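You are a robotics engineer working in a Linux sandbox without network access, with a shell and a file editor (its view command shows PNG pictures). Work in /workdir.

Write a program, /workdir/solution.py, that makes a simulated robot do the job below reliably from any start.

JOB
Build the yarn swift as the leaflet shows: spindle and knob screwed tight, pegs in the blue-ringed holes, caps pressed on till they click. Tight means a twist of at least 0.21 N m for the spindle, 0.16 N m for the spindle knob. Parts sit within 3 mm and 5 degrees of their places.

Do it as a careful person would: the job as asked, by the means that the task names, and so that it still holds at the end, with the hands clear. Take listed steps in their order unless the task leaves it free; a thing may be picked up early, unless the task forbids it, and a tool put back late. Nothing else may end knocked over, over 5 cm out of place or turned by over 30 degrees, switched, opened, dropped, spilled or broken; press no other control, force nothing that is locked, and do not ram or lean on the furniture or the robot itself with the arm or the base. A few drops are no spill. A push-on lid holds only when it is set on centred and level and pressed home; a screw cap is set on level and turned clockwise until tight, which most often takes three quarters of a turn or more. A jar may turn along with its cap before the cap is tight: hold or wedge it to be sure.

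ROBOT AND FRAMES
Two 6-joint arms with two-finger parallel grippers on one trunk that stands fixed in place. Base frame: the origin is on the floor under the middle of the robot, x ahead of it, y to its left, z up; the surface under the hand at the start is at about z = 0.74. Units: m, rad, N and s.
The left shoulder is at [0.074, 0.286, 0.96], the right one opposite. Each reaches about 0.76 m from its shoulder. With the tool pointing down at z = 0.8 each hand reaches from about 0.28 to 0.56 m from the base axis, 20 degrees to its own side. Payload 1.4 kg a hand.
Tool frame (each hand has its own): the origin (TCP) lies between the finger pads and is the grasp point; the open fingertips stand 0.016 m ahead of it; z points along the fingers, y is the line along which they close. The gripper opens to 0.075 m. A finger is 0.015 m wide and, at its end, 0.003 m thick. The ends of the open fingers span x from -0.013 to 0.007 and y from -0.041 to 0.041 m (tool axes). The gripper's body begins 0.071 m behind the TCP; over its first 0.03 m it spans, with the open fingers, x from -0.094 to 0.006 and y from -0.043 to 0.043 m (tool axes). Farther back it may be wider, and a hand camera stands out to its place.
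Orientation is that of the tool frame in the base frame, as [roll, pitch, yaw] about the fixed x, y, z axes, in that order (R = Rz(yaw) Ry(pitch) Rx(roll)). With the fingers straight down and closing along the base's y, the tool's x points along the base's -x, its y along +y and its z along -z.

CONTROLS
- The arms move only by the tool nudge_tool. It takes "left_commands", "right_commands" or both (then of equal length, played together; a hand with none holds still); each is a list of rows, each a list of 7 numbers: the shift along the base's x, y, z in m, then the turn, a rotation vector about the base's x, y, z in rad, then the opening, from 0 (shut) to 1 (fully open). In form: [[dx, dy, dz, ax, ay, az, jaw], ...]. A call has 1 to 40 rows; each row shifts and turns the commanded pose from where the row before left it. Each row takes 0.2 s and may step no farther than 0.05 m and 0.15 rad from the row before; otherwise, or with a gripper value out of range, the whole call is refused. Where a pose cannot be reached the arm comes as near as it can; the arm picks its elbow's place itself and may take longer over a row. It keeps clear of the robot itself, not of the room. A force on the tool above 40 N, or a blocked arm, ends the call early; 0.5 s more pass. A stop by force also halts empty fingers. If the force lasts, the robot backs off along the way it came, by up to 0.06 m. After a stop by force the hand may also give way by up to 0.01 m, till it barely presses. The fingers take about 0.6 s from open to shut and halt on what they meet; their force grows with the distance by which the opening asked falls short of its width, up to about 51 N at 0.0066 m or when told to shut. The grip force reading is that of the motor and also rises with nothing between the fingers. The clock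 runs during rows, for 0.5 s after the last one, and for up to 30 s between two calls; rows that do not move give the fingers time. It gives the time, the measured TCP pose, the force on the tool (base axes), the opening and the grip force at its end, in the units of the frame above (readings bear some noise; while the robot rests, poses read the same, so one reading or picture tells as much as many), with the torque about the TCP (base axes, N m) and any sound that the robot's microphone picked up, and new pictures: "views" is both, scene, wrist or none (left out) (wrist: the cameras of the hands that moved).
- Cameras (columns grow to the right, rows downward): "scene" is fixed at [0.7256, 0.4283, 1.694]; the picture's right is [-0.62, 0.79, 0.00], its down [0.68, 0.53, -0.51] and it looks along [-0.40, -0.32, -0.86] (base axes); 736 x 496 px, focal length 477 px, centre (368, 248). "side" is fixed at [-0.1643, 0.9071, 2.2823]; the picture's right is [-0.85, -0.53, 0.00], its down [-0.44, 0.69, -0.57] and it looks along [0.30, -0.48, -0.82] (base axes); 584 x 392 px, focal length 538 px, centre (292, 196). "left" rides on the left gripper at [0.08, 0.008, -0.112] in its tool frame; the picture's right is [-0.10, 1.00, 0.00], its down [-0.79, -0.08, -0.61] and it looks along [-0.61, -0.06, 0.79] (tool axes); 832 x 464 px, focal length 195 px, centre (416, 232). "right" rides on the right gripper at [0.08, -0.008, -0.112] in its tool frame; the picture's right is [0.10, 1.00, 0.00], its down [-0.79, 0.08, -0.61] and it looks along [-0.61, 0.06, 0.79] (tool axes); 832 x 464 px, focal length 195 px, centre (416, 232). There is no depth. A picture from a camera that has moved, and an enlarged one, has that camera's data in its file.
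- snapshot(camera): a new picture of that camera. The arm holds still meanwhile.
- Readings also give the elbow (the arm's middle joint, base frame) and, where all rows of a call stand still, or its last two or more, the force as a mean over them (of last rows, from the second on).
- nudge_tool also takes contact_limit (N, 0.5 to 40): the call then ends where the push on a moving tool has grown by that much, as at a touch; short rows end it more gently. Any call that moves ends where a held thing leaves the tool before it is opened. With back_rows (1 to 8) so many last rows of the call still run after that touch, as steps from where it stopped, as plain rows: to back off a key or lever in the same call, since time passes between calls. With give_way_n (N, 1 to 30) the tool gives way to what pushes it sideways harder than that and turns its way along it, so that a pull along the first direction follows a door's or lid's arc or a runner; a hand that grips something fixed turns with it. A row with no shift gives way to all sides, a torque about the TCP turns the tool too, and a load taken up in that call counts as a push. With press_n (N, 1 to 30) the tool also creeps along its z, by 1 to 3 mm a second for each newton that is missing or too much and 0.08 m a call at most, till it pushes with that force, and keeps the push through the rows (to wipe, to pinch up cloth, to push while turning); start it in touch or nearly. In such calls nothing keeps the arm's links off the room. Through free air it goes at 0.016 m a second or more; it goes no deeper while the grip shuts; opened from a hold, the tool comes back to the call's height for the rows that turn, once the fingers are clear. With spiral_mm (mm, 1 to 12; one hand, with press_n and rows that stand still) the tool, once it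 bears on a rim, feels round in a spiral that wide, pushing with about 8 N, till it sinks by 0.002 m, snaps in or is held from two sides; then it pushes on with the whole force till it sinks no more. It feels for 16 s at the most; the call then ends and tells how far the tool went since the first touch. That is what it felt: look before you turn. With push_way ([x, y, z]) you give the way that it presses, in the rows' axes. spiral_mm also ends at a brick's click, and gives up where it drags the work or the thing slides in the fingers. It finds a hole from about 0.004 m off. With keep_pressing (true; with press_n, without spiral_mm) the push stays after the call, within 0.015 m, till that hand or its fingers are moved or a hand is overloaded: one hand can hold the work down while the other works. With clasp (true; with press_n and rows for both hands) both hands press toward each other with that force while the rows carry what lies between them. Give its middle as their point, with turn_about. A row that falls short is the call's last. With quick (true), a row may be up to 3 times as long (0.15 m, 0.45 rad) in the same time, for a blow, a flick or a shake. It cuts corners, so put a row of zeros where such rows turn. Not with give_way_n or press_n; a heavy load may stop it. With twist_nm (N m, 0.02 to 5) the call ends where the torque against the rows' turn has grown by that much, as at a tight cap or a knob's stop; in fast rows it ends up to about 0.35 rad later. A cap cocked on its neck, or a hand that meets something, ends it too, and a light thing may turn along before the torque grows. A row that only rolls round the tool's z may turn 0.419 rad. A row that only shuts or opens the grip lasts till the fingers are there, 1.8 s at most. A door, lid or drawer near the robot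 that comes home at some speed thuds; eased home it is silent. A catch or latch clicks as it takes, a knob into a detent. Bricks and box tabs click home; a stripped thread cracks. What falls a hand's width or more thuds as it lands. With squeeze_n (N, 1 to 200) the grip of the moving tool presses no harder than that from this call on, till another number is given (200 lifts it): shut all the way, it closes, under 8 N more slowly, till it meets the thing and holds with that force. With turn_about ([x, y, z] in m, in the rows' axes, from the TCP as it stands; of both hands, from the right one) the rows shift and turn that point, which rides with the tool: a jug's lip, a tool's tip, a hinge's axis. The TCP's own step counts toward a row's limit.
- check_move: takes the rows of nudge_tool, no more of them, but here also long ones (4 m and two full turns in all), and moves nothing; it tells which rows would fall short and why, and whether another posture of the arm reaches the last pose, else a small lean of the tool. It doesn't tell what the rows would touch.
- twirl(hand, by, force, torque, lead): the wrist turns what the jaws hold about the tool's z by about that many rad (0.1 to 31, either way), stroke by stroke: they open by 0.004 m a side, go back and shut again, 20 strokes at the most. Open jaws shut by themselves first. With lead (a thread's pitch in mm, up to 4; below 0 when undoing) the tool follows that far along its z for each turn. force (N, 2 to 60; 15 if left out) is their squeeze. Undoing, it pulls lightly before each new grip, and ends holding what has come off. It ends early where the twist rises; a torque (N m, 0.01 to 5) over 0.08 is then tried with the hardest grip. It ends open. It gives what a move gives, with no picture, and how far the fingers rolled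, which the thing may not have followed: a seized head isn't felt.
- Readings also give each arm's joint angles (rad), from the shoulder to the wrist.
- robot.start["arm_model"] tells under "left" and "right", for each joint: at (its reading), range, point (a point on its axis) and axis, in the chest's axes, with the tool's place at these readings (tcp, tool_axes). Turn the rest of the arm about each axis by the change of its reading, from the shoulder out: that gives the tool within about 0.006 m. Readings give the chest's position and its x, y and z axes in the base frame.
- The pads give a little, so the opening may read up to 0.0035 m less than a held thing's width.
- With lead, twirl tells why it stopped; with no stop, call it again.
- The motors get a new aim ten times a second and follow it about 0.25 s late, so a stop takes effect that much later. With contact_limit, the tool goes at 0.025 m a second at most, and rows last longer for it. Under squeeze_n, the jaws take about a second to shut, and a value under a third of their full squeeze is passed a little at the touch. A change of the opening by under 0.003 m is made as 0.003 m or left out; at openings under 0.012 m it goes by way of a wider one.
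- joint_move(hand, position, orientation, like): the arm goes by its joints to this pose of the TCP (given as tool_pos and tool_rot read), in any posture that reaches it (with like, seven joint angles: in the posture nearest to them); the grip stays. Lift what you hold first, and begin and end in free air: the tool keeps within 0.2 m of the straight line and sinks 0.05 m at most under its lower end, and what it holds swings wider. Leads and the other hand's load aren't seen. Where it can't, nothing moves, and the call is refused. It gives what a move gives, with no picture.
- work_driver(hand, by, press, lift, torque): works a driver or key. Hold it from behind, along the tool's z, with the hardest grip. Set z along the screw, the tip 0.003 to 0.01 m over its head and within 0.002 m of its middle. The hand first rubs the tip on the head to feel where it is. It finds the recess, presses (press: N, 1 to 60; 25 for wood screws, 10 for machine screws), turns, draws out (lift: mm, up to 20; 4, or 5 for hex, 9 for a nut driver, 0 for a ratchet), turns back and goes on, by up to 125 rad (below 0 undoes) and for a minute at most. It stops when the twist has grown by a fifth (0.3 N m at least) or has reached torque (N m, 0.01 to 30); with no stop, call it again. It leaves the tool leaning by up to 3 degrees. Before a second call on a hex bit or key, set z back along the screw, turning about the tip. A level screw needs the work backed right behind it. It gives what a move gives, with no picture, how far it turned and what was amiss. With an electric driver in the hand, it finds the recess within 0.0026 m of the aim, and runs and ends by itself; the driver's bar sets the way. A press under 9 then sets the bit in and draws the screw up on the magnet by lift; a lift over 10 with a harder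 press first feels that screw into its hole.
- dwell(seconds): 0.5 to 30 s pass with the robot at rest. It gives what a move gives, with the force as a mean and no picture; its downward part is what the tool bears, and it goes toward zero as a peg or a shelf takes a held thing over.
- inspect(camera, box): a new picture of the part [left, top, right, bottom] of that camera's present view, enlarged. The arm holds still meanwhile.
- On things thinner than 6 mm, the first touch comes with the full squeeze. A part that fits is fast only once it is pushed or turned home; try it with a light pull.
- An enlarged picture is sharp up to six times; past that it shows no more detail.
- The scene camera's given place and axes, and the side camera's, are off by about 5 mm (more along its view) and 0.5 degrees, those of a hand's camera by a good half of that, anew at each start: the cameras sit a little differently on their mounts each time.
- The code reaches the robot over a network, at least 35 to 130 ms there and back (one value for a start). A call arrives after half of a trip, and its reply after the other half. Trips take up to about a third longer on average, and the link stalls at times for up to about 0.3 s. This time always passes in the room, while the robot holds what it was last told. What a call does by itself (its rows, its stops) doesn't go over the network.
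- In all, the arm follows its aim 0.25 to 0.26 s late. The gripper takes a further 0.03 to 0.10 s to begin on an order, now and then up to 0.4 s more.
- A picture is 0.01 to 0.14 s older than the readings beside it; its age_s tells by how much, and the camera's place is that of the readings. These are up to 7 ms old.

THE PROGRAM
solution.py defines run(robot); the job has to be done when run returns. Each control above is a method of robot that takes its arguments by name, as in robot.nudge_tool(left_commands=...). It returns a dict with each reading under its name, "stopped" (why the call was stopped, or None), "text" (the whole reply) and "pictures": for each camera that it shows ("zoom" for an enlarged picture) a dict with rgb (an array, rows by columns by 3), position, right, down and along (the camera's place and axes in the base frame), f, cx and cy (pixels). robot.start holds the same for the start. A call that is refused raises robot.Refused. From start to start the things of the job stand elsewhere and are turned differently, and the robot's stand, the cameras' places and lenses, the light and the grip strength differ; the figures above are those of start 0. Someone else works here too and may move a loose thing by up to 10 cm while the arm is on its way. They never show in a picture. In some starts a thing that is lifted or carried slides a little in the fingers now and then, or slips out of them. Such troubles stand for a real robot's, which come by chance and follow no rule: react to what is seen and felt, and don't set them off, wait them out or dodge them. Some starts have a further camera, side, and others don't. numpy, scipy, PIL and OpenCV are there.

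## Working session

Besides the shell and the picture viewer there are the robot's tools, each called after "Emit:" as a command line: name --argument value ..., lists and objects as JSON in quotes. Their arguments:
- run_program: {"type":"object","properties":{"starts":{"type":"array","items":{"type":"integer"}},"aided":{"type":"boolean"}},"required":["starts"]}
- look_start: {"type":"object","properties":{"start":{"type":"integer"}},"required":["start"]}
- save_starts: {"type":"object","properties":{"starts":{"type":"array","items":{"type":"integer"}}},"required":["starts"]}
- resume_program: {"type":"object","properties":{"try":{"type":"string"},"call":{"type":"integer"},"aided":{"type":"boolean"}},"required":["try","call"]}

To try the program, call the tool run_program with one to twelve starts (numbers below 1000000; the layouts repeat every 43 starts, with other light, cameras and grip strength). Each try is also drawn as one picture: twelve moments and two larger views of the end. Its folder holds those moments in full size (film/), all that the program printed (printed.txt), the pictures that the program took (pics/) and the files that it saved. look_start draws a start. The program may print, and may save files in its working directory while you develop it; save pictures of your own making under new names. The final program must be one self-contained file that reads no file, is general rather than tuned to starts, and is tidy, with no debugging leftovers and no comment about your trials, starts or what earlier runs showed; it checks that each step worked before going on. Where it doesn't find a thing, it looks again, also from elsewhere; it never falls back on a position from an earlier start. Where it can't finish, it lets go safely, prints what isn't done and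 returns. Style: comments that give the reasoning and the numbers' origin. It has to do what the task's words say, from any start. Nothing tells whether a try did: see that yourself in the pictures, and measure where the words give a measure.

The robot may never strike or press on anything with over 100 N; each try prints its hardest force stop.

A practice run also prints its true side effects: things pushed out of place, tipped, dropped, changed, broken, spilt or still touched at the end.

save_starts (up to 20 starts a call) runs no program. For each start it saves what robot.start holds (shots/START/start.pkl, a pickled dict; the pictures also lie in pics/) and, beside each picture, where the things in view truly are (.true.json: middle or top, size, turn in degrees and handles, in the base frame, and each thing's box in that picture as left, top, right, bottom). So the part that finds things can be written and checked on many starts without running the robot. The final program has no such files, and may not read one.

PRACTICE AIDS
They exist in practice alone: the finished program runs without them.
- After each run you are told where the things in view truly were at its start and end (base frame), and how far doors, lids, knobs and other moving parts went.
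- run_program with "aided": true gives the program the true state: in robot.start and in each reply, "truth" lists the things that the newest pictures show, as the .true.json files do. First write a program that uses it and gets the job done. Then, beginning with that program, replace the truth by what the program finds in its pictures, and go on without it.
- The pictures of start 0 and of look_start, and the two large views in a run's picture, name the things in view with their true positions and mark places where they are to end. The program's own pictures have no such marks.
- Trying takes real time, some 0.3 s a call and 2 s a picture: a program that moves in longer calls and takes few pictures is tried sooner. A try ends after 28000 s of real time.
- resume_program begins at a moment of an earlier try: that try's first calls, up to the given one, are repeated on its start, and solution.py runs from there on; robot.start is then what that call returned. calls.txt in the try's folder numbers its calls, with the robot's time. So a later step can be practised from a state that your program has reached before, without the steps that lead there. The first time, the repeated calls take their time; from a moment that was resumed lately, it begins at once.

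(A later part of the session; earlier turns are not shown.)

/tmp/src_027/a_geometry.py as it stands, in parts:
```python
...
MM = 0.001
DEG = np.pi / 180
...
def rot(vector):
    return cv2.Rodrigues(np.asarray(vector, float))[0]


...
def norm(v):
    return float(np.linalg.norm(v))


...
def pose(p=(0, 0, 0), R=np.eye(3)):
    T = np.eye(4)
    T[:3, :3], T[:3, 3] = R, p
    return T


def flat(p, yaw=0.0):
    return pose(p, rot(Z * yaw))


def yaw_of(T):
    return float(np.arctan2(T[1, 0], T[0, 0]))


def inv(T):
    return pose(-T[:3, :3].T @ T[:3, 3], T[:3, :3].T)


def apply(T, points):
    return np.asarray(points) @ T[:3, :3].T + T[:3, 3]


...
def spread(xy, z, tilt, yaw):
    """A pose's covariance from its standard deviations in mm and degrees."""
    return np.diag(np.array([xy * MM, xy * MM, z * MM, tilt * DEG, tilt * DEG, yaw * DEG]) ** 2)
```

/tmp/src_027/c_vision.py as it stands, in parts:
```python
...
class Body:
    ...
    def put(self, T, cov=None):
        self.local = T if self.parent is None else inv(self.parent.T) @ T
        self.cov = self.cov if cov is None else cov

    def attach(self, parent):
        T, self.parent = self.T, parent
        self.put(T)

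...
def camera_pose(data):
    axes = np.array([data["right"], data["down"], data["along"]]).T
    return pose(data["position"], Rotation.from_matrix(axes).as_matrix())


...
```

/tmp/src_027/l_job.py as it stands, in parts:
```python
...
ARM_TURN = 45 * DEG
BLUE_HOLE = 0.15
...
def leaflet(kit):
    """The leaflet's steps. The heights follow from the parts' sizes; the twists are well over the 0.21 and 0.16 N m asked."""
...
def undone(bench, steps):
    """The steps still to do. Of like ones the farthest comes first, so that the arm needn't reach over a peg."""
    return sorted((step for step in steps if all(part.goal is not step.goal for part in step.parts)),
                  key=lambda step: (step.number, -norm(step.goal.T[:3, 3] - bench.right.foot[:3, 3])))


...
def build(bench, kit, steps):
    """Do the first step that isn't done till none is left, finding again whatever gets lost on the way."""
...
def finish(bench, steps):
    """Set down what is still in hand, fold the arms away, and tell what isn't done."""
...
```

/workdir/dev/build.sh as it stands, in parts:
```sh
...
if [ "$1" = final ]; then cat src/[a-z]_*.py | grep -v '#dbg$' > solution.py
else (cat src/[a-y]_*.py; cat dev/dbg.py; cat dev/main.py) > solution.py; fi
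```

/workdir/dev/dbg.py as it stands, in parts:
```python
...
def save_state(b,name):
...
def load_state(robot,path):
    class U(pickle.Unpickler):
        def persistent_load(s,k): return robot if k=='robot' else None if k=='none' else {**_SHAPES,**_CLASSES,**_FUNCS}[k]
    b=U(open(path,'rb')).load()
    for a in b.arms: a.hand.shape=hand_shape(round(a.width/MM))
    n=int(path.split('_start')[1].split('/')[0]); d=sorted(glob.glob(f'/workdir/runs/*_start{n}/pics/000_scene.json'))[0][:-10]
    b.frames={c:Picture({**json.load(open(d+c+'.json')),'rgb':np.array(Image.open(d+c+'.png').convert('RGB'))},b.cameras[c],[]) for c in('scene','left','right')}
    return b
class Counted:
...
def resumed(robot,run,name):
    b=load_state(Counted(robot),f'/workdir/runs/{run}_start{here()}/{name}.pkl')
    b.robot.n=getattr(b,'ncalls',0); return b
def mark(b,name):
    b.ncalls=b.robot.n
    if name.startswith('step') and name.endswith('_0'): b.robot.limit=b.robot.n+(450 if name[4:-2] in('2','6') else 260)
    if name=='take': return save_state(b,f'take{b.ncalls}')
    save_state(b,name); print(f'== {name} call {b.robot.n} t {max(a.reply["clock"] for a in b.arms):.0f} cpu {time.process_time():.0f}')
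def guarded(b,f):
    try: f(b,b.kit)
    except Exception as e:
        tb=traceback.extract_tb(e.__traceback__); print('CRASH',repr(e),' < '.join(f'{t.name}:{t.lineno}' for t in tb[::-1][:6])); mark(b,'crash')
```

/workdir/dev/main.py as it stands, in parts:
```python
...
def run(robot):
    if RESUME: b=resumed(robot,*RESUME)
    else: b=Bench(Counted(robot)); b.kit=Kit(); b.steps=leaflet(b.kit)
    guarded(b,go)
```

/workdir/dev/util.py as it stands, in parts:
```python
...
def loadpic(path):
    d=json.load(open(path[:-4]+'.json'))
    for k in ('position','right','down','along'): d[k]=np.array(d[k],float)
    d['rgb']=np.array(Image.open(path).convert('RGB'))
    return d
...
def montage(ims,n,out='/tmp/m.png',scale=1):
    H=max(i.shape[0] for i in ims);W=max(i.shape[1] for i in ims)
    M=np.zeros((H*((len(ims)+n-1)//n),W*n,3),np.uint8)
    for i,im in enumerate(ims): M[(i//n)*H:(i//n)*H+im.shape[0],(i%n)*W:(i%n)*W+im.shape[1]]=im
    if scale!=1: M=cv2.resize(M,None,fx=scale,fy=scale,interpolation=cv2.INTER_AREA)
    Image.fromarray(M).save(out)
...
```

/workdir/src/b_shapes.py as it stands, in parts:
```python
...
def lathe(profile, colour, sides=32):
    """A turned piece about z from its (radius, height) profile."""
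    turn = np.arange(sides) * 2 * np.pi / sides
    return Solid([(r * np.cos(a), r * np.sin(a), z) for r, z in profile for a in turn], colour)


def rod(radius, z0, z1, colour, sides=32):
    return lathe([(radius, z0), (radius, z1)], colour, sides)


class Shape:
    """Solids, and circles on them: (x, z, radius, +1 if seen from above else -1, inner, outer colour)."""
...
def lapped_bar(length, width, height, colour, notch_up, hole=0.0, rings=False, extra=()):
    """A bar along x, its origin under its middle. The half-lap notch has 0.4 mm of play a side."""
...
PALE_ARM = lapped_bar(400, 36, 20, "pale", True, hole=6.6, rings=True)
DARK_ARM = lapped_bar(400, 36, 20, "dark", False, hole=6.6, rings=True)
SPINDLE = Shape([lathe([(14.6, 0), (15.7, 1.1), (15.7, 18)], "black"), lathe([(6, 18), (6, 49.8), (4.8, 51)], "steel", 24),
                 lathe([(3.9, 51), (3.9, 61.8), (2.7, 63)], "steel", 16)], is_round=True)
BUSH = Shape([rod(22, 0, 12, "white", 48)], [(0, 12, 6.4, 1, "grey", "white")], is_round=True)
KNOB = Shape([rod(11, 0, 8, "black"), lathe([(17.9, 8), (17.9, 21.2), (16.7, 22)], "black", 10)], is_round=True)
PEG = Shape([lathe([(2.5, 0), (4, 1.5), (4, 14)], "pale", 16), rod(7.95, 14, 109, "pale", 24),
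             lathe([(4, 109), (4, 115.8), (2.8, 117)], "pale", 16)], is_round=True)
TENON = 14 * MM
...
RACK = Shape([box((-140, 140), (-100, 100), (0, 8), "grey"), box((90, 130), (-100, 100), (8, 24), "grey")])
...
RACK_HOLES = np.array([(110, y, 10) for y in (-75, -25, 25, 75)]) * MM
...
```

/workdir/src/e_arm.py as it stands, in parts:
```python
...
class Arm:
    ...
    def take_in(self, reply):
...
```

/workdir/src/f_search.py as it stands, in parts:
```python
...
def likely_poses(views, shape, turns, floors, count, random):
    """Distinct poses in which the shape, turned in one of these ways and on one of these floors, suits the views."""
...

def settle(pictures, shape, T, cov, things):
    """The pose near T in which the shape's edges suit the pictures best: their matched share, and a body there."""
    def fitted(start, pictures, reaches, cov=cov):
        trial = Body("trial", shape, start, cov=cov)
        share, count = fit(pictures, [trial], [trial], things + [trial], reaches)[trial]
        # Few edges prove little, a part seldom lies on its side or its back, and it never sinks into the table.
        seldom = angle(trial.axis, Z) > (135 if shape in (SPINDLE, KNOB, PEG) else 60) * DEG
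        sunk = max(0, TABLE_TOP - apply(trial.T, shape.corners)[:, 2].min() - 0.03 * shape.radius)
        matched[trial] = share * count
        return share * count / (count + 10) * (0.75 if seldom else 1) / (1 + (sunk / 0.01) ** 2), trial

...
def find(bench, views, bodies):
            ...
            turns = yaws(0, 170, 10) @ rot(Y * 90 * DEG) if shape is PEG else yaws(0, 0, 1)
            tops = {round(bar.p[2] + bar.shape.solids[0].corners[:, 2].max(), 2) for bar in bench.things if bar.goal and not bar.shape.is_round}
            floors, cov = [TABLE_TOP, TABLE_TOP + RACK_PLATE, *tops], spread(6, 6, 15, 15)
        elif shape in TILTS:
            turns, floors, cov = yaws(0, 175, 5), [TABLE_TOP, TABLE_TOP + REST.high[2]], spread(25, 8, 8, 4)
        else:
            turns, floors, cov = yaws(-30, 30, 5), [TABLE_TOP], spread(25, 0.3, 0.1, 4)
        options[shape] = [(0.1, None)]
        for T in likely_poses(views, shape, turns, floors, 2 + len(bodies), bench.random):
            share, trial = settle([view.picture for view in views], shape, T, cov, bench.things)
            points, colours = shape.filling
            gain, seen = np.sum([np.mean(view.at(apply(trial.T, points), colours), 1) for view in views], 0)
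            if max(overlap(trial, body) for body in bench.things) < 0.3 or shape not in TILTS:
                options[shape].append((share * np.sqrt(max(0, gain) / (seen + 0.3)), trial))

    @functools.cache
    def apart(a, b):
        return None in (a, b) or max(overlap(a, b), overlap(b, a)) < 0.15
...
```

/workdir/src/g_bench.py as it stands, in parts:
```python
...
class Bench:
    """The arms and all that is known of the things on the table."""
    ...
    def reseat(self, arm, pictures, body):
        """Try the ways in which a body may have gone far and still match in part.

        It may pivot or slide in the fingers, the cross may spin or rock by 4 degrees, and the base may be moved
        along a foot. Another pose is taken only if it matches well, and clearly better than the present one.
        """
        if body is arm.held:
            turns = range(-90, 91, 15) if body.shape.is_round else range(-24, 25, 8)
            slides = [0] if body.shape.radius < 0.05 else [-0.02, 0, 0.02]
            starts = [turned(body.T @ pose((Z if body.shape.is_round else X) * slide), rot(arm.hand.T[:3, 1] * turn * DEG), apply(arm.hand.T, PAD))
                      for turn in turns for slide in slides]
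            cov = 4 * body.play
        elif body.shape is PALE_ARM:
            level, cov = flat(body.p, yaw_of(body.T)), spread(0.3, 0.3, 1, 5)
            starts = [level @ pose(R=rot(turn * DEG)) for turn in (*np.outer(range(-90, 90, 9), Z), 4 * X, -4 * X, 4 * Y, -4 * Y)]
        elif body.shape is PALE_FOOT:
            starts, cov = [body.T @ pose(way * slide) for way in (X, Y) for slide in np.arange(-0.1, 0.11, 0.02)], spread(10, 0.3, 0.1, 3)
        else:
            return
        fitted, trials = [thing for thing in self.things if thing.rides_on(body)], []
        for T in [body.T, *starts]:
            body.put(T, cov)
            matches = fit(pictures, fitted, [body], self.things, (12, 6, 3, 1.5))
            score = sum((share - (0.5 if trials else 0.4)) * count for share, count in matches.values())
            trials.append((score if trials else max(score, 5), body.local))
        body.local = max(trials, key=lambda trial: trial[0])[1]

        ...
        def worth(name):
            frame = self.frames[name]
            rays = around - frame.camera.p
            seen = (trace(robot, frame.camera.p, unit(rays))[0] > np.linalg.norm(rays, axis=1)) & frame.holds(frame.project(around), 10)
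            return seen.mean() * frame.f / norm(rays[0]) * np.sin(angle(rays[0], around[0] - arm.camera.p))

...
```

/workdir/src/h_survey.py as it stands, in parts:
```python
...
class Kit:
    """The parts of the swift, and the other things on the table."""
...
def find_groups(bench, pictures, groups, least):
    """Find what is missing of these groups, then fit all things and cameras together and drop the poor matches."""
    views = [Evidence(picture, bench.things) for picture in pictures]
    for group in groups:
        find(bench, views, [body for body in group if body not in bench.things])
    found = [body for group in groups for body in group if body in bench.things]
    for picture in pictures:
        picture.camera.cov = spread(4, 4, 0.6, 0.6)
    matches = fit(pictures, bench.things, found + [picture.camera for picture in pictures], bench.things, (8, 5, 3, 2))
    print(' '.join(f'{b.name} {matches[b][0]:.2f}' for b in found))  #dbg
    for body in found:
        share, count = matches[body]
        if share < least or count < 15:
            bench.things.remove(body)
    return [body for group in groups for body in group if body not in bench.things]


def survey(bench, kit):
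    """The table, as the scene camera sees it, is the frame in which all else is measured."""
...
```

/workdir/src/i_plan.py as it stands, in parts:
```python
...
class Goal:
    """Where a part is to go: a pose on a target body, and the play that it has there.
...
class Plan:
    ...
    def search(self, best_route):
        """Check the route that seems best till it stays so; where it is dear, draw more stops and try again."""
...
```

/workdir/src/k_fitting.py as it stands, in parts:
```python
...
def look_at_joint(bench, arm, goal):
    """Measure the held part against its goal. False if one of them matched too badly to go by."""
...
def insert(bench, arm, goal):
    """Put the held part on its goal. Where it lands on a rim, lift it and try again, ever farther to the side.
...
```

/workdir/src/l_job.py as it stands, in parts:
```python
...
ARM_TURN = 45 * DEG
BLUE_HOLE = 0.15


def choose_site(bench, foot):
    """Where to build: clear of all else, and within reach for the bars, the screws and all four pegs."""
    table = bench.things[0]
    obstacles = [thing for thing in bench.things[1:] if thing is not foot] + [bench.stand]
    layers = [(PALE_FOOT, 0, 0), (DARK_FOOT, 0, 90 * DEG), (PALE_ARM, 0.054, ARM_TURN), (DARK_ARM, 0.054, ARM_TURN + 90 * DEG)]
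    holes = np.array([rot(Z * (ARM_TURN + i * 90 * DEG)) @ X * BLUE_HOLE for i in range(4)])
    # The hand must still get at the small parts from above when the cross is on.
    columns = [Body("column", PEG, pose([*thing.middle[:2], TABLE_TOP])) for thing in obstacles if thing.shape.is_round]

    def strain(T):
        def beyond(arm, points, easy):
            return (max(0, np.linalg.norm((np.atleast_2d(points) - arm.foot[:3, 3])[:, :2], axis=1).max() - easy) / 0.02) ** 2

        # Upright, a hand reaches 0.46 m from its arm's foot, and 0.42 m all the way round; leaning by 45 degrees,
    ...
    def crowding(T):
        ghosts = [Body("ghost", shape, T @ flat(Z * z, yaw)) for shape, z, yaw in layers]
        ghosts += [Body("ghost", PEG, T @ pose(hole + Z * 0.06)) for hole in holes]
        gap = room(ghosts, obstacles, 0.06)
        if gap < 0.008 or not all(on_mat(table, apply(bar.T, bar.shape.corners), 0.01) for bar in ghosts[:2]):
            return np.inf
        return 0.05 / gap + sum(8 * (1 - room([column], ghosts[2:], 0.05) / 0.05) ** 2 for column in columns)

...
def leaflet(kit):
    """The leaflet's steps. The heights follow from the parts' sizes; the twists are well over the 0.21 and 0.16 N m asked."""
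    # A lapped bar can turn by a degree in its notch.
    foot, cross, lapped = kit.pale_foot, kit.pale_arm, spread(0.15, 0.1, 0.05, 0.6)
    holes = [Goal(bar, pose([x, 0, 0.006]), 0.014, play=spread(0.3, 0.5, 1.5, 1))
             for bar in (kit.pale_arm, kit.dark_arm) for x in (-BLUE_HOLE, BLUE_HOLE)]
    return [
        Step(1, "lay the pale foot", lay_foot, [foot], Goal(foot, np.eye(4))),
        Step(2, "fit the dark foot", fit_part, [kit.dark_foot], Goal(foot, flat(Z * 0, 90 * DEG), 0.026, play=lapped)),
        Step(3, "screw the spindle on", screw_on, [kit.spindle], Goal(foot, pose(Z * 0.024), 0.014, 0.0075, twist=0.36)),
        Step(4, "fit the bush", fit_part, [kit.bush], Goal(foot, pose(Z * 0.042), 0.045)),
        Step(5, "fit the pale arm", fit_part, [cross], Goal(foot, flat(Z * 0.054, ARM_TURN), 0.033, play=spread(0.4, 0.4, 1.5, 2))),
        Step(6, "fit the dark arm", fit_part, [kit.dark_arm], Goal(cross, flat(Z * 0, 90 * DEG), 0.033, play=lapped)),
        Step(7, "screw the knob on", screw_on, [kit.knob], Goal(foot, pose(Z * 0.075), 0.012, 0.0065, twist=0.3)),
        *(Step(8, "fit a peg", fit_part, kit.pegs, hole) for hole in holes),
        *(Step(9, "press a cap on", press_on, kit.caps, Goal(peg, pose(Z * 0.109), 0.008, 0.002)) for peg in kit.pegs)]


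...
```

```bash
cd /workdir; awk '/== step10_0/{exit} {print}' runs/030_start6/printed.txt | cut -c1-260
```

```text
== step7_0 call 1747 t 1802 cpu 2
plan peg 4.5 stops 0 [('r', 52, 31, 0.5), ('r', 52, 30, 1.0)]
   ! nudge_tool 1749 None right hand out of reach, approached as far as the arm can: row 4 (row 4: joint 4 at its end (1 is at the shoulder); short by 0.004 m and 0.035 rad)
AMISS (-123.0 153.1 28.0 | -2.9 28.6 -21.1)
examine peg 0.07 (-56.3 -29.9 59.9 | -40.5 82.7 6.0) tilt 91
[1] LOST peg
== step7_1 call 1751 t 913 cpu 3
seek peg
peg 0.41
AMISS (-31.2 23.4 13.2 | -3.0 2.3 -7.0)
AMISS (-6.5 5.7 -4.8 | -0.6 0.7 -0.7)
peg 0.49
peg 0.34
peg 0.38
== step7_2 call 1797 t 1052 cpu 56
plan peg 5.2 stops 0 [('l', 48, 31, 0.9), ('l', 48, 59, 1.2)]
examine peg 0.29 (-0.6 1.1 0.0 | -0.3 0.2 0.9) tilt 88
[2] LOST peg
== step7_3 call 1800 t 1077 cpu 57
seek peg
peg 0.28
peg 0.36
peg 0.40
peg 0.39
== step7_4 call 1847 t 1222 cpu 110
plan peg 4.5 stops 0 [('r', 16, 30, 0.4), ('r', 16, 30, 1.1)]
examine peg 0.93 (1.4 0.0 -1.0 | 0.1 -0.1 -0.1) tilt 0
[3] examine peg 0.95 (0.6 0.3 -2.8 | -0.1 2.7 -0.0) tilt 3
[4] at grip (1.4 -1.7 0.0 | -0.1 -0.1 -0.1) width 14.5
[5] peg 0.94/118 in hand (1.3 2.6 -1.6 | -2.5 -0.1 0.1) plan peg 1.2 stops 0 [('r', 0, 28, 1.2)]
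== hover1860 call 1860 t 1257 cpu 112
[6] peg 0.86/108 pale foot 0.06/6 pale arm 0.03/1 dark foot 0.07/41 dark arm 0.03/251 [7] peg 0.86/109 pale foot 0.05/4 pale arm 0.02/7 dark arm 0.02/265 <s 0.10 [8] in hand (1.3 -0.5 -1.1 | 0.7 0.1 0.2) LOST pale foot
== step7_5 call 1863 t 1257 cpu 120
seek pale foot
pale foot 0.68
== step7_6 call 1867 t 1266 cpu 124
[9] peg 0.93/125 in hand (1.1 1.4 0.3 | -2.0 0.0 0.3) plan peg 16.7 stops 50 [('r', 0, 44, 8.3), ('r', 49, 30, 4.0), ('r', 49, 60, 1.5)]
[10] peg 0.99/140 in hand (1.1 -0.2 -2.0 | -0.5 0.1 0.3) set down (0.4 -3.0 -1.4 | -0.9 -0.2 0.1)
plan peg 5.0 stops 50 [('r', 48, 9, 0.5), ('r', 48, 60, 1.5)]
examine peg 0.95 (-4.7 3.2 7.6 | 19.7 -6.5 1.8) tilt 90
[11] plan peg 7.9 stops 50 [('r', 49, 30, 3.4), ('r', 49, 60, 1.5)]
examine peg 0.95 (0.3 0.5 -0.2 | -0.7 -0.6 -0.1) tilt 89
[12] examine peg 0.96 (-0.3 -0.3 0.0 | 0.4 -1.0 0.0) tilt 90
[13] at grip (-0.4 -0.6 0.6 | -0.0 0.2 0.0) width 14.3
[14] peg 1.00/86 in hand (0.7 0.4 -1.3 | 2.3 0.2 0.1) plan peg 1.4 stops 50 [('r', 0, 62, 1.4)]
== hover1895 call 1895 t 1315 cpu 134
[15] peg 0.88/58 pale arm 0.11/26 dark arm 0.12/208 peg 0.98/58 <l 0.75 (-2.4 -1.0 0.7)> [16] in hand (0.6 -0.0 1.3 | -1.6 -0.2 -0.1) miss (4.3 -9.0 9.4 | 0.6 -0.5 -0.0)
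peg 0.96/49 <l 0.75 (-2.1 -1.1 0.5)> [17] in hand (0.8 -0.0 0.1 | -0.1 -0.1 0.1) miss (1.7 -2.2 -0.5 | 0.0 0.2 0.0)
peg 0.92/53 <l 0.78 (-2.2 -0.9 0.5)> [18] in hand (0.8 0.0 0.2 | 0.0 -0.0 0.1) miss (1.2 -1.8 -1.0 | 0.0 0.3 0.0)
peg 0.93/55 <l 0.78 (-2.2 -1.0 0.5)> [19] in hand (0.8 0.1 0.1 | 0.0 -0.1 0.1) miss (0.4 -0.6 -0.0 | -0.1 -0.1 0.0)
15:(-1.0 -1.0 12.7) 12:(-0.4 -0.5 11.2) 9:(-1.4 -0.2 6.9) 1:(-2.1 0.6 -5.1) 0:(-2.1 0.7 -4.1) peg 0.85/26 <l 0.73 (-0.8 -0.2 0.1)> [20] in hand (1.0 -0.3 0.0 | 0.1 -0.0 0.3) LEFT [-0.07 -0.7  -0.01]
 <l 0.73 [21] SEATED? peg (-0.4 0.1 0.4 | 0.0 -0.4 0.0)
== step8_0 call 1925 t 1343 cpu 148
plan peg 4.2 stops 0 [('r', 16, 30, 0.4), ('r', 16, 30, 0.7)]
examine peg 0.87 (1.8 -0.0 -0.7 | 0.1 0.0 -0.1) tilt 0
[22] examine peg 0.94 (0.7 -0.4 -3.4 | 0.0 2.5 -0.0) tilt 2
[23] at grip (0.9 -0.0 0.7 | 0.0 -0.3 -0.1) width 14.5
[24] peg 0.97/116 in hand (0.5 2.3 -1.3 | -3.0 -0.2 -0.3) plan peg 0.7 stops 0 [('r', 0, 27, 0.7)]
== hover1938 call 1938 t 1360 cpu 150
peg 0.82/71 <l 0.71 (-1.4 0.6 2.3)> [25] in hand (0.6 0.2 -1.7 | 0.3 -0.0 -0.0) miss (-4.3 2.7 14.2 | 0.0 0.4 0.0)
peg 0.73/52 <l 0.68 (-0.1 -0.3 0.8)> [26] in hand (0.7 -0.1 -0.1 | 0.3 0.1 0.1) miss (-0.0 -1.4 -1.2 | 0.2 0.4 0.0)
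15:(0.2 1.0 15.8) 12:(-0.0 0.8 11.1) 9:(0.9 0.6 10.0) 1:(-0.7 -0.5 -1.1) 0:(-1.1 -0.5 -2.4) [27] peg 0.68/40 peg 0.74/50 <l 0.64 (-6.0 1.2 0.2)> [28] in hand (0.6 1.4 0.2 | -1.5 -0.3 -0.2) LEFT [ 0.44 -0.25  1.08]
 <l 0.68 [29] SEATED? peg (0.2 0.5 -0.1 | -0.1 0.0 0.0)
== step9_0 call 1962 t 1382 cpu 161
plan peg 3.6 stops 0 [('r', 53, 15, 0.3), ('r', 53, 15, 0.3)]
examine peg 0.94 (1.0 0.8 -0.6 | 0.1 -0.1 -0.1) tilt 0
[30] examine peg 0.92 (0.3 -0.0 0.1 | 0.0 0.1 -0.2) tilt 0
[31] at grip (0.5 0.2 -0.1 | 0.1 -0.2 0.0) width 14.3
[32] peg 0.94/88 in hand (0.7 0.4 -0.5 | -2.0 -0.1 0.0) plan peg 0.3 stops 0 [('r', 0, 13, 0.3)]
== hover1975 call 1975 t 1400 cpu 163
peg 0.99/79 peg 0.58/48 peg 0.65/23 <l 0.78 (-0.0 -0.3 -0.0)> [33] in hand (0.7 -0.9 -0.2 | 1.3 0.1 -0.0) miss (-0.3 0.5 14.0 | -0.5 0.8 -0.0)
[34] peg 0.95/59 peg 0.51/37 peg 0.64/22 [35] peg 0.97/59 peg 0.51/37 peg 0.62/21 <l 0.84 (0.1 -0.5 -0.3)> [36] in hand (0.6 -0.1 0.2 | 0.2 -0.0 -0.1) miss (0.7 -1.5 0.9 | -0.5 0.1 -0.0)
15:(0.8 -0.1 13.7) 12:(-0.1 0.9 12.2) 9:(-0.3 -0.4 7.2) 1:(-1.1 -2.4 -2.7) 0:(-1.2 -2.3 -2.4) [37] peg 0.97/35 peg 0.52/33 peg 0.97/40 peg 0.70/33 <l 0.87 (-0.2 -0.8 -0.2)> [38] in hand (0.7 0.6 0.2 | -0.0 0.1 0.1) LEFT [-0.12  0.4  -0.25]
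peg 0.61/33 <l 0.59 [39] SEATED? peg (-0.4 0.2 -0.2 | 0.3 0.0 0.0)
```

```bash
cd /workdir && python - <<'E'
import sys; sys.path.insert(0,'/workdir/dev')
from util import *
L=lambda n:np.array(Image.open(glob.glob(f'/workdir/runs/030_start6/s{n:03d}_*.jpg')[0]))
ims=[L(19)[:,832:],L(28)[:,832:],np.hstack([L(43)[:,-832:],L(47)[:,-832:]])]
montage(ims,1,scale=0.8)
E
ls runs/030_start6/pics | head -12; head -3 runs/030_start6/calls.txt; grep -c . runs/030_start6/calls.txt
```

```text
1000_left.json
1000_left.png
1004_right.json
1004_right.png
1006_right.json
1006_right.png
1008_right.json
1008_right.png
1011_left.json
1011_left.png
1013_left.json
1013_left.png
1 2.3 s nudge_tool
2 4.6 s nudge_tool
3 4.7 s snapshot
1058
```

View /tmp/m.png

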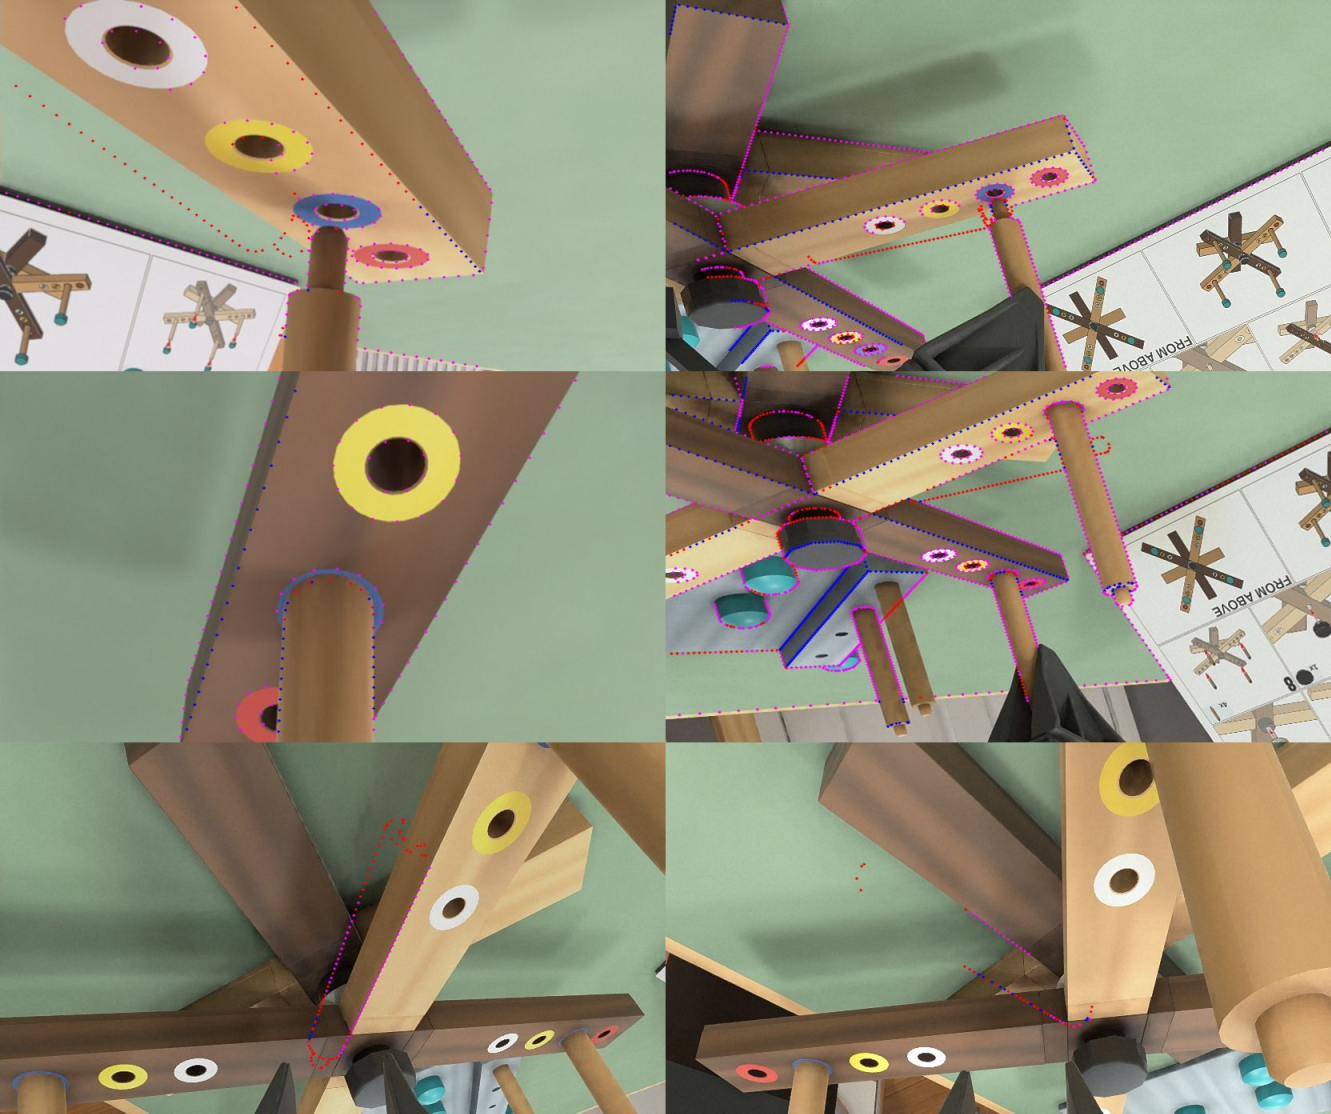

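```bash
cd /workdir && ls runs/030_start6/pics/*.png | xargs -n1 basename | sort -n | sed -n 48,62p | tr '\n' ' '; grep -n "snapshot\|inspect" runs/030_start6/calls.txt | awk -F'[: ]' '$1>547' | sed -n 48,62p | tr '\n' ' '
cat > dev/relook.py <<'E'
exec(open('/workdir/dev/lib.py').read())
def pairs(d):
    """(call number, side, wide file, zoom file, second zoom) of all looks of a run."""
    files=sorted(glob.glob(d+'/pics/*.png'),key=lambda f:int(os.path.basename(f).split('_')[0]))
    files=[f for f in files if not os.path.basename(f).startswith('000')]
    calls=[l.split() for l in open(d+'/calls.txt') if l.split()[-1] in('snapshot','inspect')][-len(files):]
    return [(int(c[0]),os.path.basename(f)[:-4].split('_')[1],f,g,h if 'zoom' in h else g) for c,f,g,h in zip(calls,files,files[1:],files[2:]+['']) if 'zoom' in g and 'zoom' not in f]
class Stub:
    def __init__(s): s.n=0
    def snapshot(s,camera): s.side=camera; return {'pictures':{camera:s.wide}}
    def inspect(s,camera,box): return {'pictures':{'zoom':s.zoom if camera==s.side else s.second}}
def goto(b,pair,width=None):
    _,side,f,g,h=pair; a=getattr(b,side); b.robot=Stub(); b.robot.wide,b.robot.zoom,b.robot.second=loadpic(f),loadpic(g),loadpic(h)
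    T=camera_pose(b.robot.wide)@inv(a.mount)
    a.take_in({side+'_tool_pos':T[:3,3],side+'_tool_rot':Rotation.from_matrix(T[:3,:3]).as_euler('xyz'),side+'_grip_width':a.width if width is None else width,'text':''})
    return a
def state(d,name,offset=0):
    b=load_state(None,f'{d}/{name}.pkl'); return b,[p for p in pairs(d) if p[0]>b.ncalls-offset]
E
cat > /tmp/t.py <<'E'
exec(open('/workdir/dev/relook.py').read())
os.chdir('/tmp')
shot=lambda *a:None
for R,L,r,top in ((7.95,14,4,109),(8.1,14,4,109),(7.8,14,4,109),(7.95,13,4,109),(7.95,15,4,109),(7.95,14,4,112)):
  print('R',R,L,r,top)
  new=Shape([lathe([(r-1.5, 14-L), (r, 15.5-L), (r, 14)], "pale", 16), rod(R, 14, top, "pale", 24), lathe([(4, top), (4, top+6.8), (2.8, top+8)], "pale", 16)], is_round=True)
  PEG.__dict__.clear(); PEG.__dict__.update(new.__dict__)
  for h,n in (('hover1895',3),('hover1938',2),('hover1975',2)):
    b,P=state('/workdir/runs/030_start6',h,1200)
    goal=undone(b,b.steps)[0].goal
    for p in P[:n]:
        a=goto(b,p); o=io.StringIO() if 0 else None
        import io,contextlib; o=io.StringIO()
        with contextlib.redirect_stdout(o): look_at_joint(b,a,goal)
        import re; m=re.search(r'\(([^()]*)\)>',o.getvalue()); print(m and m.group(1),'->',((inv(goal.T)@a.held.T)[:3,3]/MM).round(1),end=' | ')
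    print()
E
python /tmp/t.py
```

```text
703_zoom.png 705_right.png 706_zoom.png 711_right.png 712_zoom.png 714_right.png 715_zoom.png 716_zoom.png 719_left.png 720_right.png 721_scene.png 722_right.png 723_zoom.png 726_right.png 727_zoom.png 650:650 1244.7 s inspect 652:652 1245.9 s snapshot 653:653 1246.3 s inspect 658:658 1250.8 s snapshot 659:659 1250.9 s inspect 661:661 1256.9 s snapshot 662:662 1257.0 s inspect 663:663 1264.6 s inspect 665:665 1266.4 s snapshot 666:666 1266.5 s snapshot 667:667 1266.6 s snapshot 668:668 1270.7 s snapshot 669:669 1270.8 s inspect 672:672 1286.5 s snapshot 673:673 1286.6 s inspect R 7.95 14 4 109
-2.4 -1.1 0.8 -> [ 4.4  8.8 27.5] | -2.2 -1.1 0.6 -> [ 0.7  2.5 17.5] | -2.4 -1.0 0.5 -> [ 0.7  2.  17.1] | 
-1.9 1.1 3.1 -> [-5.2  0.3 32.2] | 0.0 -0.3 0.6 -> [ 0.7 -1.2 16.8] | 
0.0 -0.1 -0.0 -> [-0.3  0.3 32. ] | 0.0 -0.4 -0.1 -> [ 1.3 -1.1 18.8] | 
R 8.1 14 4 109
-3.3 -1.5 1.0 -> [ 4.6  8.7 27.6] | -3.8 -1.8 0.9 -> [ 0.8  2.5 17.6] | -3.7 -1.6 0.8 -> [ 0.8  2.  17.2] | 
-2.8 1.5 3.9 -> [-5.1  0.1 32.2] | -1.2 -0.0 1.5 -> [ 0.5 -1.3 16.7] | 
-0.2 -0.7 1.2 -> [-0.4  0.4 32.2] | -0.3 -1.2 0.8 -> [ 1.1 -1.1 18.9] | 
R 7.8 14 4 109
-2.1 -0.7 0.6 -> [ 4.4  8.8 27.5] | -0.9 -0.5 0.1 -> [ 0.7  2.6 17.6] | -0.7 -0.4 -0.0 -> [ 0.7  2.  17.1] | 
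-0.8 0.6 2.2 -> [-5.2  0.3 32.2] | 0.8 -0.3 0.0 -> [ 0.7 -1.2 16.8] | 
0.1 0.4 -1.2 -> [-0.3  0.1 31.9] | 0.2 -0.0 -0.9 -> [ 1.4 -1.1 18.7] | 
R 7.95 13 4 109
-1.3 -0.6 0.8 -> [ 4.5  8.8 27.4] | -1.4 -0.8 0.5 -> [ 0.7  2.5 17.5] | -1.9 -0.7 0.4 -> [ 0.7  1.9 17.1] | 
-1.5 1.1 2.7 -> [-5.2  0.3 32.1] | 0.1 -0.2 0.5 -> [ 0.6 -1.2 16.6] | 
0.0 -0.1 -0.1 -> [-0.3  0.3 31.9] | 0.0 -0.4 -0.2 -> [ 1.3 -1.1 18.8] | 
R 7.95 15 4 109
-3.7 -1.6 1.1 -> [ 4.4  8.8 27.8] | -3.1 -1.4 0.6 -> [ 0.6  2.5 17.6] | -2.9 -1.2 0.5 -> [ 0.6  2.  17.1] | 
-1.5 1.1 2.8 -> [-5.2  0.2 32.1] | -0.1 -0.2 0.6 -> [ 0.7 -1.3 16.5] | 
0.0 -0.1 -0.2 -> [-0.3  0.3 32. ] | 0.0 -0.3 -0.2 -> [ 1.2 -1.  18.8] | 
R 7.95 14 4 112
-2.5 -1.0 1.0 -> [ 4.4  8.8 27.5] | -2.1 -0.9 0.4 -> [ 0.6  2.5 17.6] | -2.4 -0.9 0.4 -> [ 0.7  2.  17.1] | 
-1.8 1.1 3.4 -> [-5.   0.3 32.3] | -0.2 -0.2 0.8 -> [ 0.6 -1.3 16.9] | 
-0.3 -0.9 0.8 -> [-0.4  0.2 32. ] | -0.2 -0.7 0.6 -> [ 1.1 -0.7 18.7] | 
```

```bash
cd /workdir && python - <<'E'
def sub(f,a,b,n=1):
    s=open(f).read(); assert s.count(a)==n,(f,a,s.count(a)); open(f,'w').write(s.replace(a,b))
sub('src/b_shapes.py','rod(7.95, 14, 109','rod(7.8, 14, 109')
sub('src/b_shapes.py','''DARK_ARM = lapped_bar(400, 36, 20, "dark", False, hole=6.6, rings=True)
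''','''DARK_ARM = lapped_bar(400, 36, 20, "dark", False, hole=6.6, rings=True)
BLUE_HOLES = np.array([(-150, 0, 6), (150, 0, 6)]) * MM
''')
sub('src/l_job.py','''BLUE_HOLE = 0.15
''','')
sub('src/l_job.py','''    holes = np.array([rot(Z * (ARM_TURN + i * 90 * DEG)) @ X * BLUE_HOLE for i in range(4)])''',
'''    holes = np.vstack([apply(flat(Z * z, yaw), BLUE_HOLES) for _, z, yaw in layers[2:]])''')
sub('src/l_job.py','T @ pose(hole + Z * 0.06))','T @ pose(hole))')
sub('src/l_job.py','''    holes = [Goal(bar, pose([x, 0, 0.006]), 0.014, play=spread(0.3, 0.5, 1.5, 1))
             for bar in (kit.pale_arm, kit.dark_arm) for x in (-BLUE_HOLE, BLUE_HOLE)]''',
'''    holes = [Goal(bar, pose(hole), TENON, play=spread(0.3, 0.5, 1.5, 1)) for bar in (cross, kit.dark_arm) for hole in BLUE_HOLES]''')
sub('src/f_search.py','''def settle(''','''def proof(shape, share):
    """What a matched share is worth. Half of a peg's edges fit along any pale bar."""
    return share ** 2 if shape is PEG else share


def settle(''')
sub('src/f_search.py','return share * count / (count + 10) * (0.75','return proof(shape, share) * count / (count + 10) * (0.75')
sub('src/h_survey.py','if share < least or count < 15:','if proof(body.shape, share) < least or count < 15:')
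sub('src/f_search.py','''        for T in likely_poses(views, shape, turns, floors, 2 + len(bodies), bench.random):
''','''        # A peg that has slipped may have dropped into a hole.
        holes = [thing.T @ pose(hole) for thing in bench.things if shape is PEG
                 for hole in {RACK: RACK_HOLES, PALE_ARM: BLUE_HOLES, DARK_ARM: BLUE_HOLES}.get(thing.shape, ())]
        for T in likely_poses(views, shape, turns, floors, 2 + len(bodies), bench.random) + holes:
''')
sub('src/g_bench.py','np.outer(range(-90, 90, 9), Z)','np.outer(range(-45, 46, 9), Z)')
sub('dev/dbg.py',"save_state(b,name); print(f'== {name} call","save_state(b,name+(f'_{b.ncalls}' if os.path.exists(name+'.pkl') else '')); print(f'== {name} call")
E
cat > dev/main.py <<'E'
RESUME=('027','hover560')
def go(b,k):
    if not b.things: survey(b,k)
    build(b,k,b.steps)
    finish(b,b.steps); print('ALL DONE cross',yaw_of(k.pale_arm.local)/DEG)
def rewind(b,robot):
    a=b.right; peg=a.held; a.held=None; peg.attach(None); k=b.kit
    free=max((k.rack.T@pose(h) for h in RACK_HOLES),key=lambda T:min(norm(p.p-T[:3,3]) for p in k.pegs))
    peg.put(free); b.robot.n=547
    for a in b.arms: a.take_in(robot.start); a.aim=a.q.copy(); a.opening=a.width
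def run(robot):
    if robot.start['clock']>1: b=resumed(robot,*RESUME); rewind(b,robot)
    else: b=Bench(Counted(robot)); b.kit=Kit(); b.steps=leaflet(b.kit)
    guarded(b,go)
E
sh dev/build.sh; sh /tmp/dryall.sh 6 8
```

```text
6 19s site 1.5 (array([ 0.38, -0.01]), 3) from [ spindle 7.1/1; pale arm 8.0/1; ALL DONE
8 21s site 7.4 (array([0.34, 0.06]), 92) from [0 spindle 10.9/2; ALL DONE
```

Emit:
resume_program --try "027_start6" --call 547

```text
start 6: the program ran to its end; ended at 1295 s after 436 calls; force stops 0; side effects: sw cap3 is still touched; picture: runs/031_start6/film.png
truly, at the start (base frame, m): pale swift foot middle [0.415, 0.04, 0.759], turned -90.0 degrees; dark swift foot middle [0.42, 0.375, 0.768], turned 0.0 degrees; nylon bush middle [0.246, -0.267, 0.754], turned -72.0 degrees; pale swift arm middle [0.452, 0.504, 0.757], turned 4.0 degrees; dark swift arm middle [0.42, 0.303, 0.766], turned 0.0 degrees; skein peg middle [0.49, -0.22, 0.808], turned -90.0 degrees; skein peg middle [0.49, -0.27, 0.808], turned -90.0 degrees; skein peg middle [0.49, -0.32, 0.808], turned -90.0 degrees; skein peg middle [0.49, -0.37, 0.808], turned -90.0 degrees; spindle middle [0.295, -0.386, 0.76], turned 19.0 degrees; spindle knob middle [0.373, -0.426, 0.751], turned 64.0 degrees; peg cap middle [0.42, -0.225, 0.758], turned -90.0 degrees; peg cap middle [0.42, -0.29, 0.758], turned -90.0 degrees; peg cap middle [0.521, -0.419, 0.75], turned -116.0 degrees; peg cap middle [0.342, -0.288, 0.758], turned -88.0 degrees; bar rest middle [0.42, 0.375, 0.748], turned -90.0 degrees
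truly, at the end (base frame, m): pale swift foot middle [0.375, -0.015, 0.759], turned 7.0 degrees; dark swift foot middle [0.375, -0.015, 0.752], turned -82.0 degrees; pale swift arm middle [0.375, -0.014, 0.805], turned -128.0 degrees; dark swift arm middle [0.375, -0.015, 0.805], turned -38.0 degrees; skein peg middle [0.467, 0.104, 0.851], turned -23.0 degrees; skein peg middle [0.285, -0.129, 0.868], turned 15.0 degrees; skein peg middle [0.259, 0.08, 0.859], turned -24.0 degrees; skein peg middle [0.495, -0.104, 0.859], turned -69.0 degrees; spindle knob middle [0.375, -0.015, 0.826], turned -145.0 degrees; peg cap middle [0.419, -0.225, 0.758], turned -90.0 degrees; peg cap middle [0.419, -0.29, 0.758], turned -90.0 degrees; peg cap middle [0.521, -0.419, 0.75], turned -116.0 degrees; peg cap middle [0.465, 0.102, 0.919], turned -98.0 degrees; bar rest middle [0.42, 0.375, 0.748], turned -90.0 degrees; yarn swift leaflet middle [0.799, -0.024, 0.873], turned -109.0 degrees; peg rack middle [0.379, -0.295, 0.752], turned -90.0 degrees
 0.87/23 <s 0.80 (-1.5 -1.7 -0.9)> [84] in hand (0.5 -0.5 -3.3 | 2.7 0.2 0.1) miss (-1.0 0.3 -2.4 | -2.0 1.9 0.0)
cap 0.90/29 <s 0.81 (0.3 0.5 0.1)> [85] in hand (0.3 0.1 0.2 | -0.8 -0.0 -0.1) miss (-1.9 -1.8 0.2 | 1.6 -1.0 -0.0)
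cap 0.89/28 <s 0.79 (0.3 0.3 0.1)> [86] in hand (0.3 0.0 -0.1 | 0.1 0.0 -0.0) miss (2.5 1.7 1.0 | -1.2 0.7 0.0)
9:(-0.3 -0.4 8.2) 6:(-0.6 -0.9 1.9) 3:(-0.9 -0.7 2.2) 2:(-2.8 -2.3 -7.2) cap 0.74/35 <s 0.75 (0.2 0.3 0.5)> [87] in hand (0.3 -0.1 -0.0 | -1.9 -0.2 -0.1) LEFT [-13.88   2.75  -2.35]
cap 0.90/31 <s 0.80 (0.3 0.7 0.1)> [88] in hand (0.3 0.3 0.8 | -0.1 -0.0 0.0) miss (2.1 -0.2 1.9 | 1.4 -0.8 -0.0)
cap 0.93/28 <s 0.81 (0.1 0.2 0.1)> [89] in hand (0.3 0.0 -0.2 | 0.7 0.0 0.1) miss (-0.1 0.9 2.1 | -0.3 0.1 0.0)
9:(-1.1 -0.3 6.1) 6:(-0.5 0.3 5.0) 3:(-0.2 0.4 2.7) 2:(-0.2 -0.5 -1.3) cap 0.91/43 <s 0.76 (0.0 0.2 -0.1)> [90] in hand (0.3 -0.1 -0.4 | -0.9 -0.1 -0.1) LEFT [-11.66   5.16   4.41]
cap 0.93/29 <s 0.80 (-0.2 -0.2 -0.0)> [91] in hand (0.3 0.0 -0.1 | 0.2 0.0 -0.0) miss (-5.6 -2.7 -0.8 | 1.1 -0.9 -0.0)
cap 0.86/29 <l 0.60 (1.7 1.7 1.1)> [92] in hand (-0.2 0.8 2.3 | -0.6 -0.1 -0.0) miss (1.9 4.3 5.9 | -0.3 0.0 0.0)
cap 0.84/37 <s 0.80 (-0.5 -0.7 -0.5)> [93] in hand (0.5 -0.9 -2.6 | 3.6 0.3 0.1) miss (-0.1 -2.1 -4.5 | -3.3 2.9 0.0)
cap 0.93/29 <l 0.55 (2.6 2.9 1.1)> [94] in hand (-0.1 0.6 3.7 | -2.8 -0.2 -0.3) miss (0.2 -0.7 3.1 | 2.4 -2.0 -0.0)
cap 0.96/23 <s 0.79 (-1.6 -1.6 -0.8)> [95] in hand (0.5 -0.4 -2.7 | -0.6 -0.0 -0.1) miss (1.0 0.5 -0.5 | 0.4 -0.1 0.0)
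9:(-1.3 -1.3 5.2) 6:(-0.7 -0.9 1.2) 3:(-1.2 -0.6 1.4) 2:(-3.1 -2.8 -3.4) cap 0.85/52 <s 0.75 (0.2 0.4 -0.4)> [96] in hand (0.4 -0.5 -0.1 | 1.5 0.1 0.0) LEFT [-9.78  1.99 -1.85]
cap 0.89/28 <s 0.79 (0.0 0.1 -0.1)> [97] in hand (0.3 0.3 -0.6 | 2.4 0.2 0.1) miss (2.7 1.5 1.1 | -4.5 3.3 0.0)
cap 0.86/29 <s 0.77 (0.8 1.0 0.2)> [98] in hand (0.3 0.0 0.5 | -4.1 -0.3 -0.3) miss (-2.7 -3.5 0.8 | 5.2 -4.1 0.0)
cap 0.81/31 <l 0.53 (2.0 2.3 0.6)> [99] in hand (-0.1 0.4 2.8 | 0.5 0.0 -0.1) miss (3.7 1.5 0.8 | -2.0 1.3 0.0)
cap 0.91/22 <s 0.81 (-1.8 -1.8 -0.8)> [100] in hand (0.5 -0.3 -3.1 | 1.3 0.1 0.0) miss (-4.2 -0.7 -4.4 | -0.9 0.1 0.0)
cap 0.94/31 <s 0.83 (0.5 0.7 0.2)> [101] in hand (0.3 0.1 0.6 | -0.5 -0.0 0.0) miss (-3.6 0.9 0.0 | 1.6 -0.3 -0.0)
9:(0.5 -1.8 7.2) 6:(-0.5 0.2 5.4) 3:(-0.2 0.4 3.3) 2:(-1.5 -1.2 -1.5) cap 0.90/40 CRASH SystemError('call budget') g:2201 < picture:1031 < zoom:1050 < second_view:1096 < look:1128 < look_in_hand:1605
== crash call 984 t 1295 cpu 121
```

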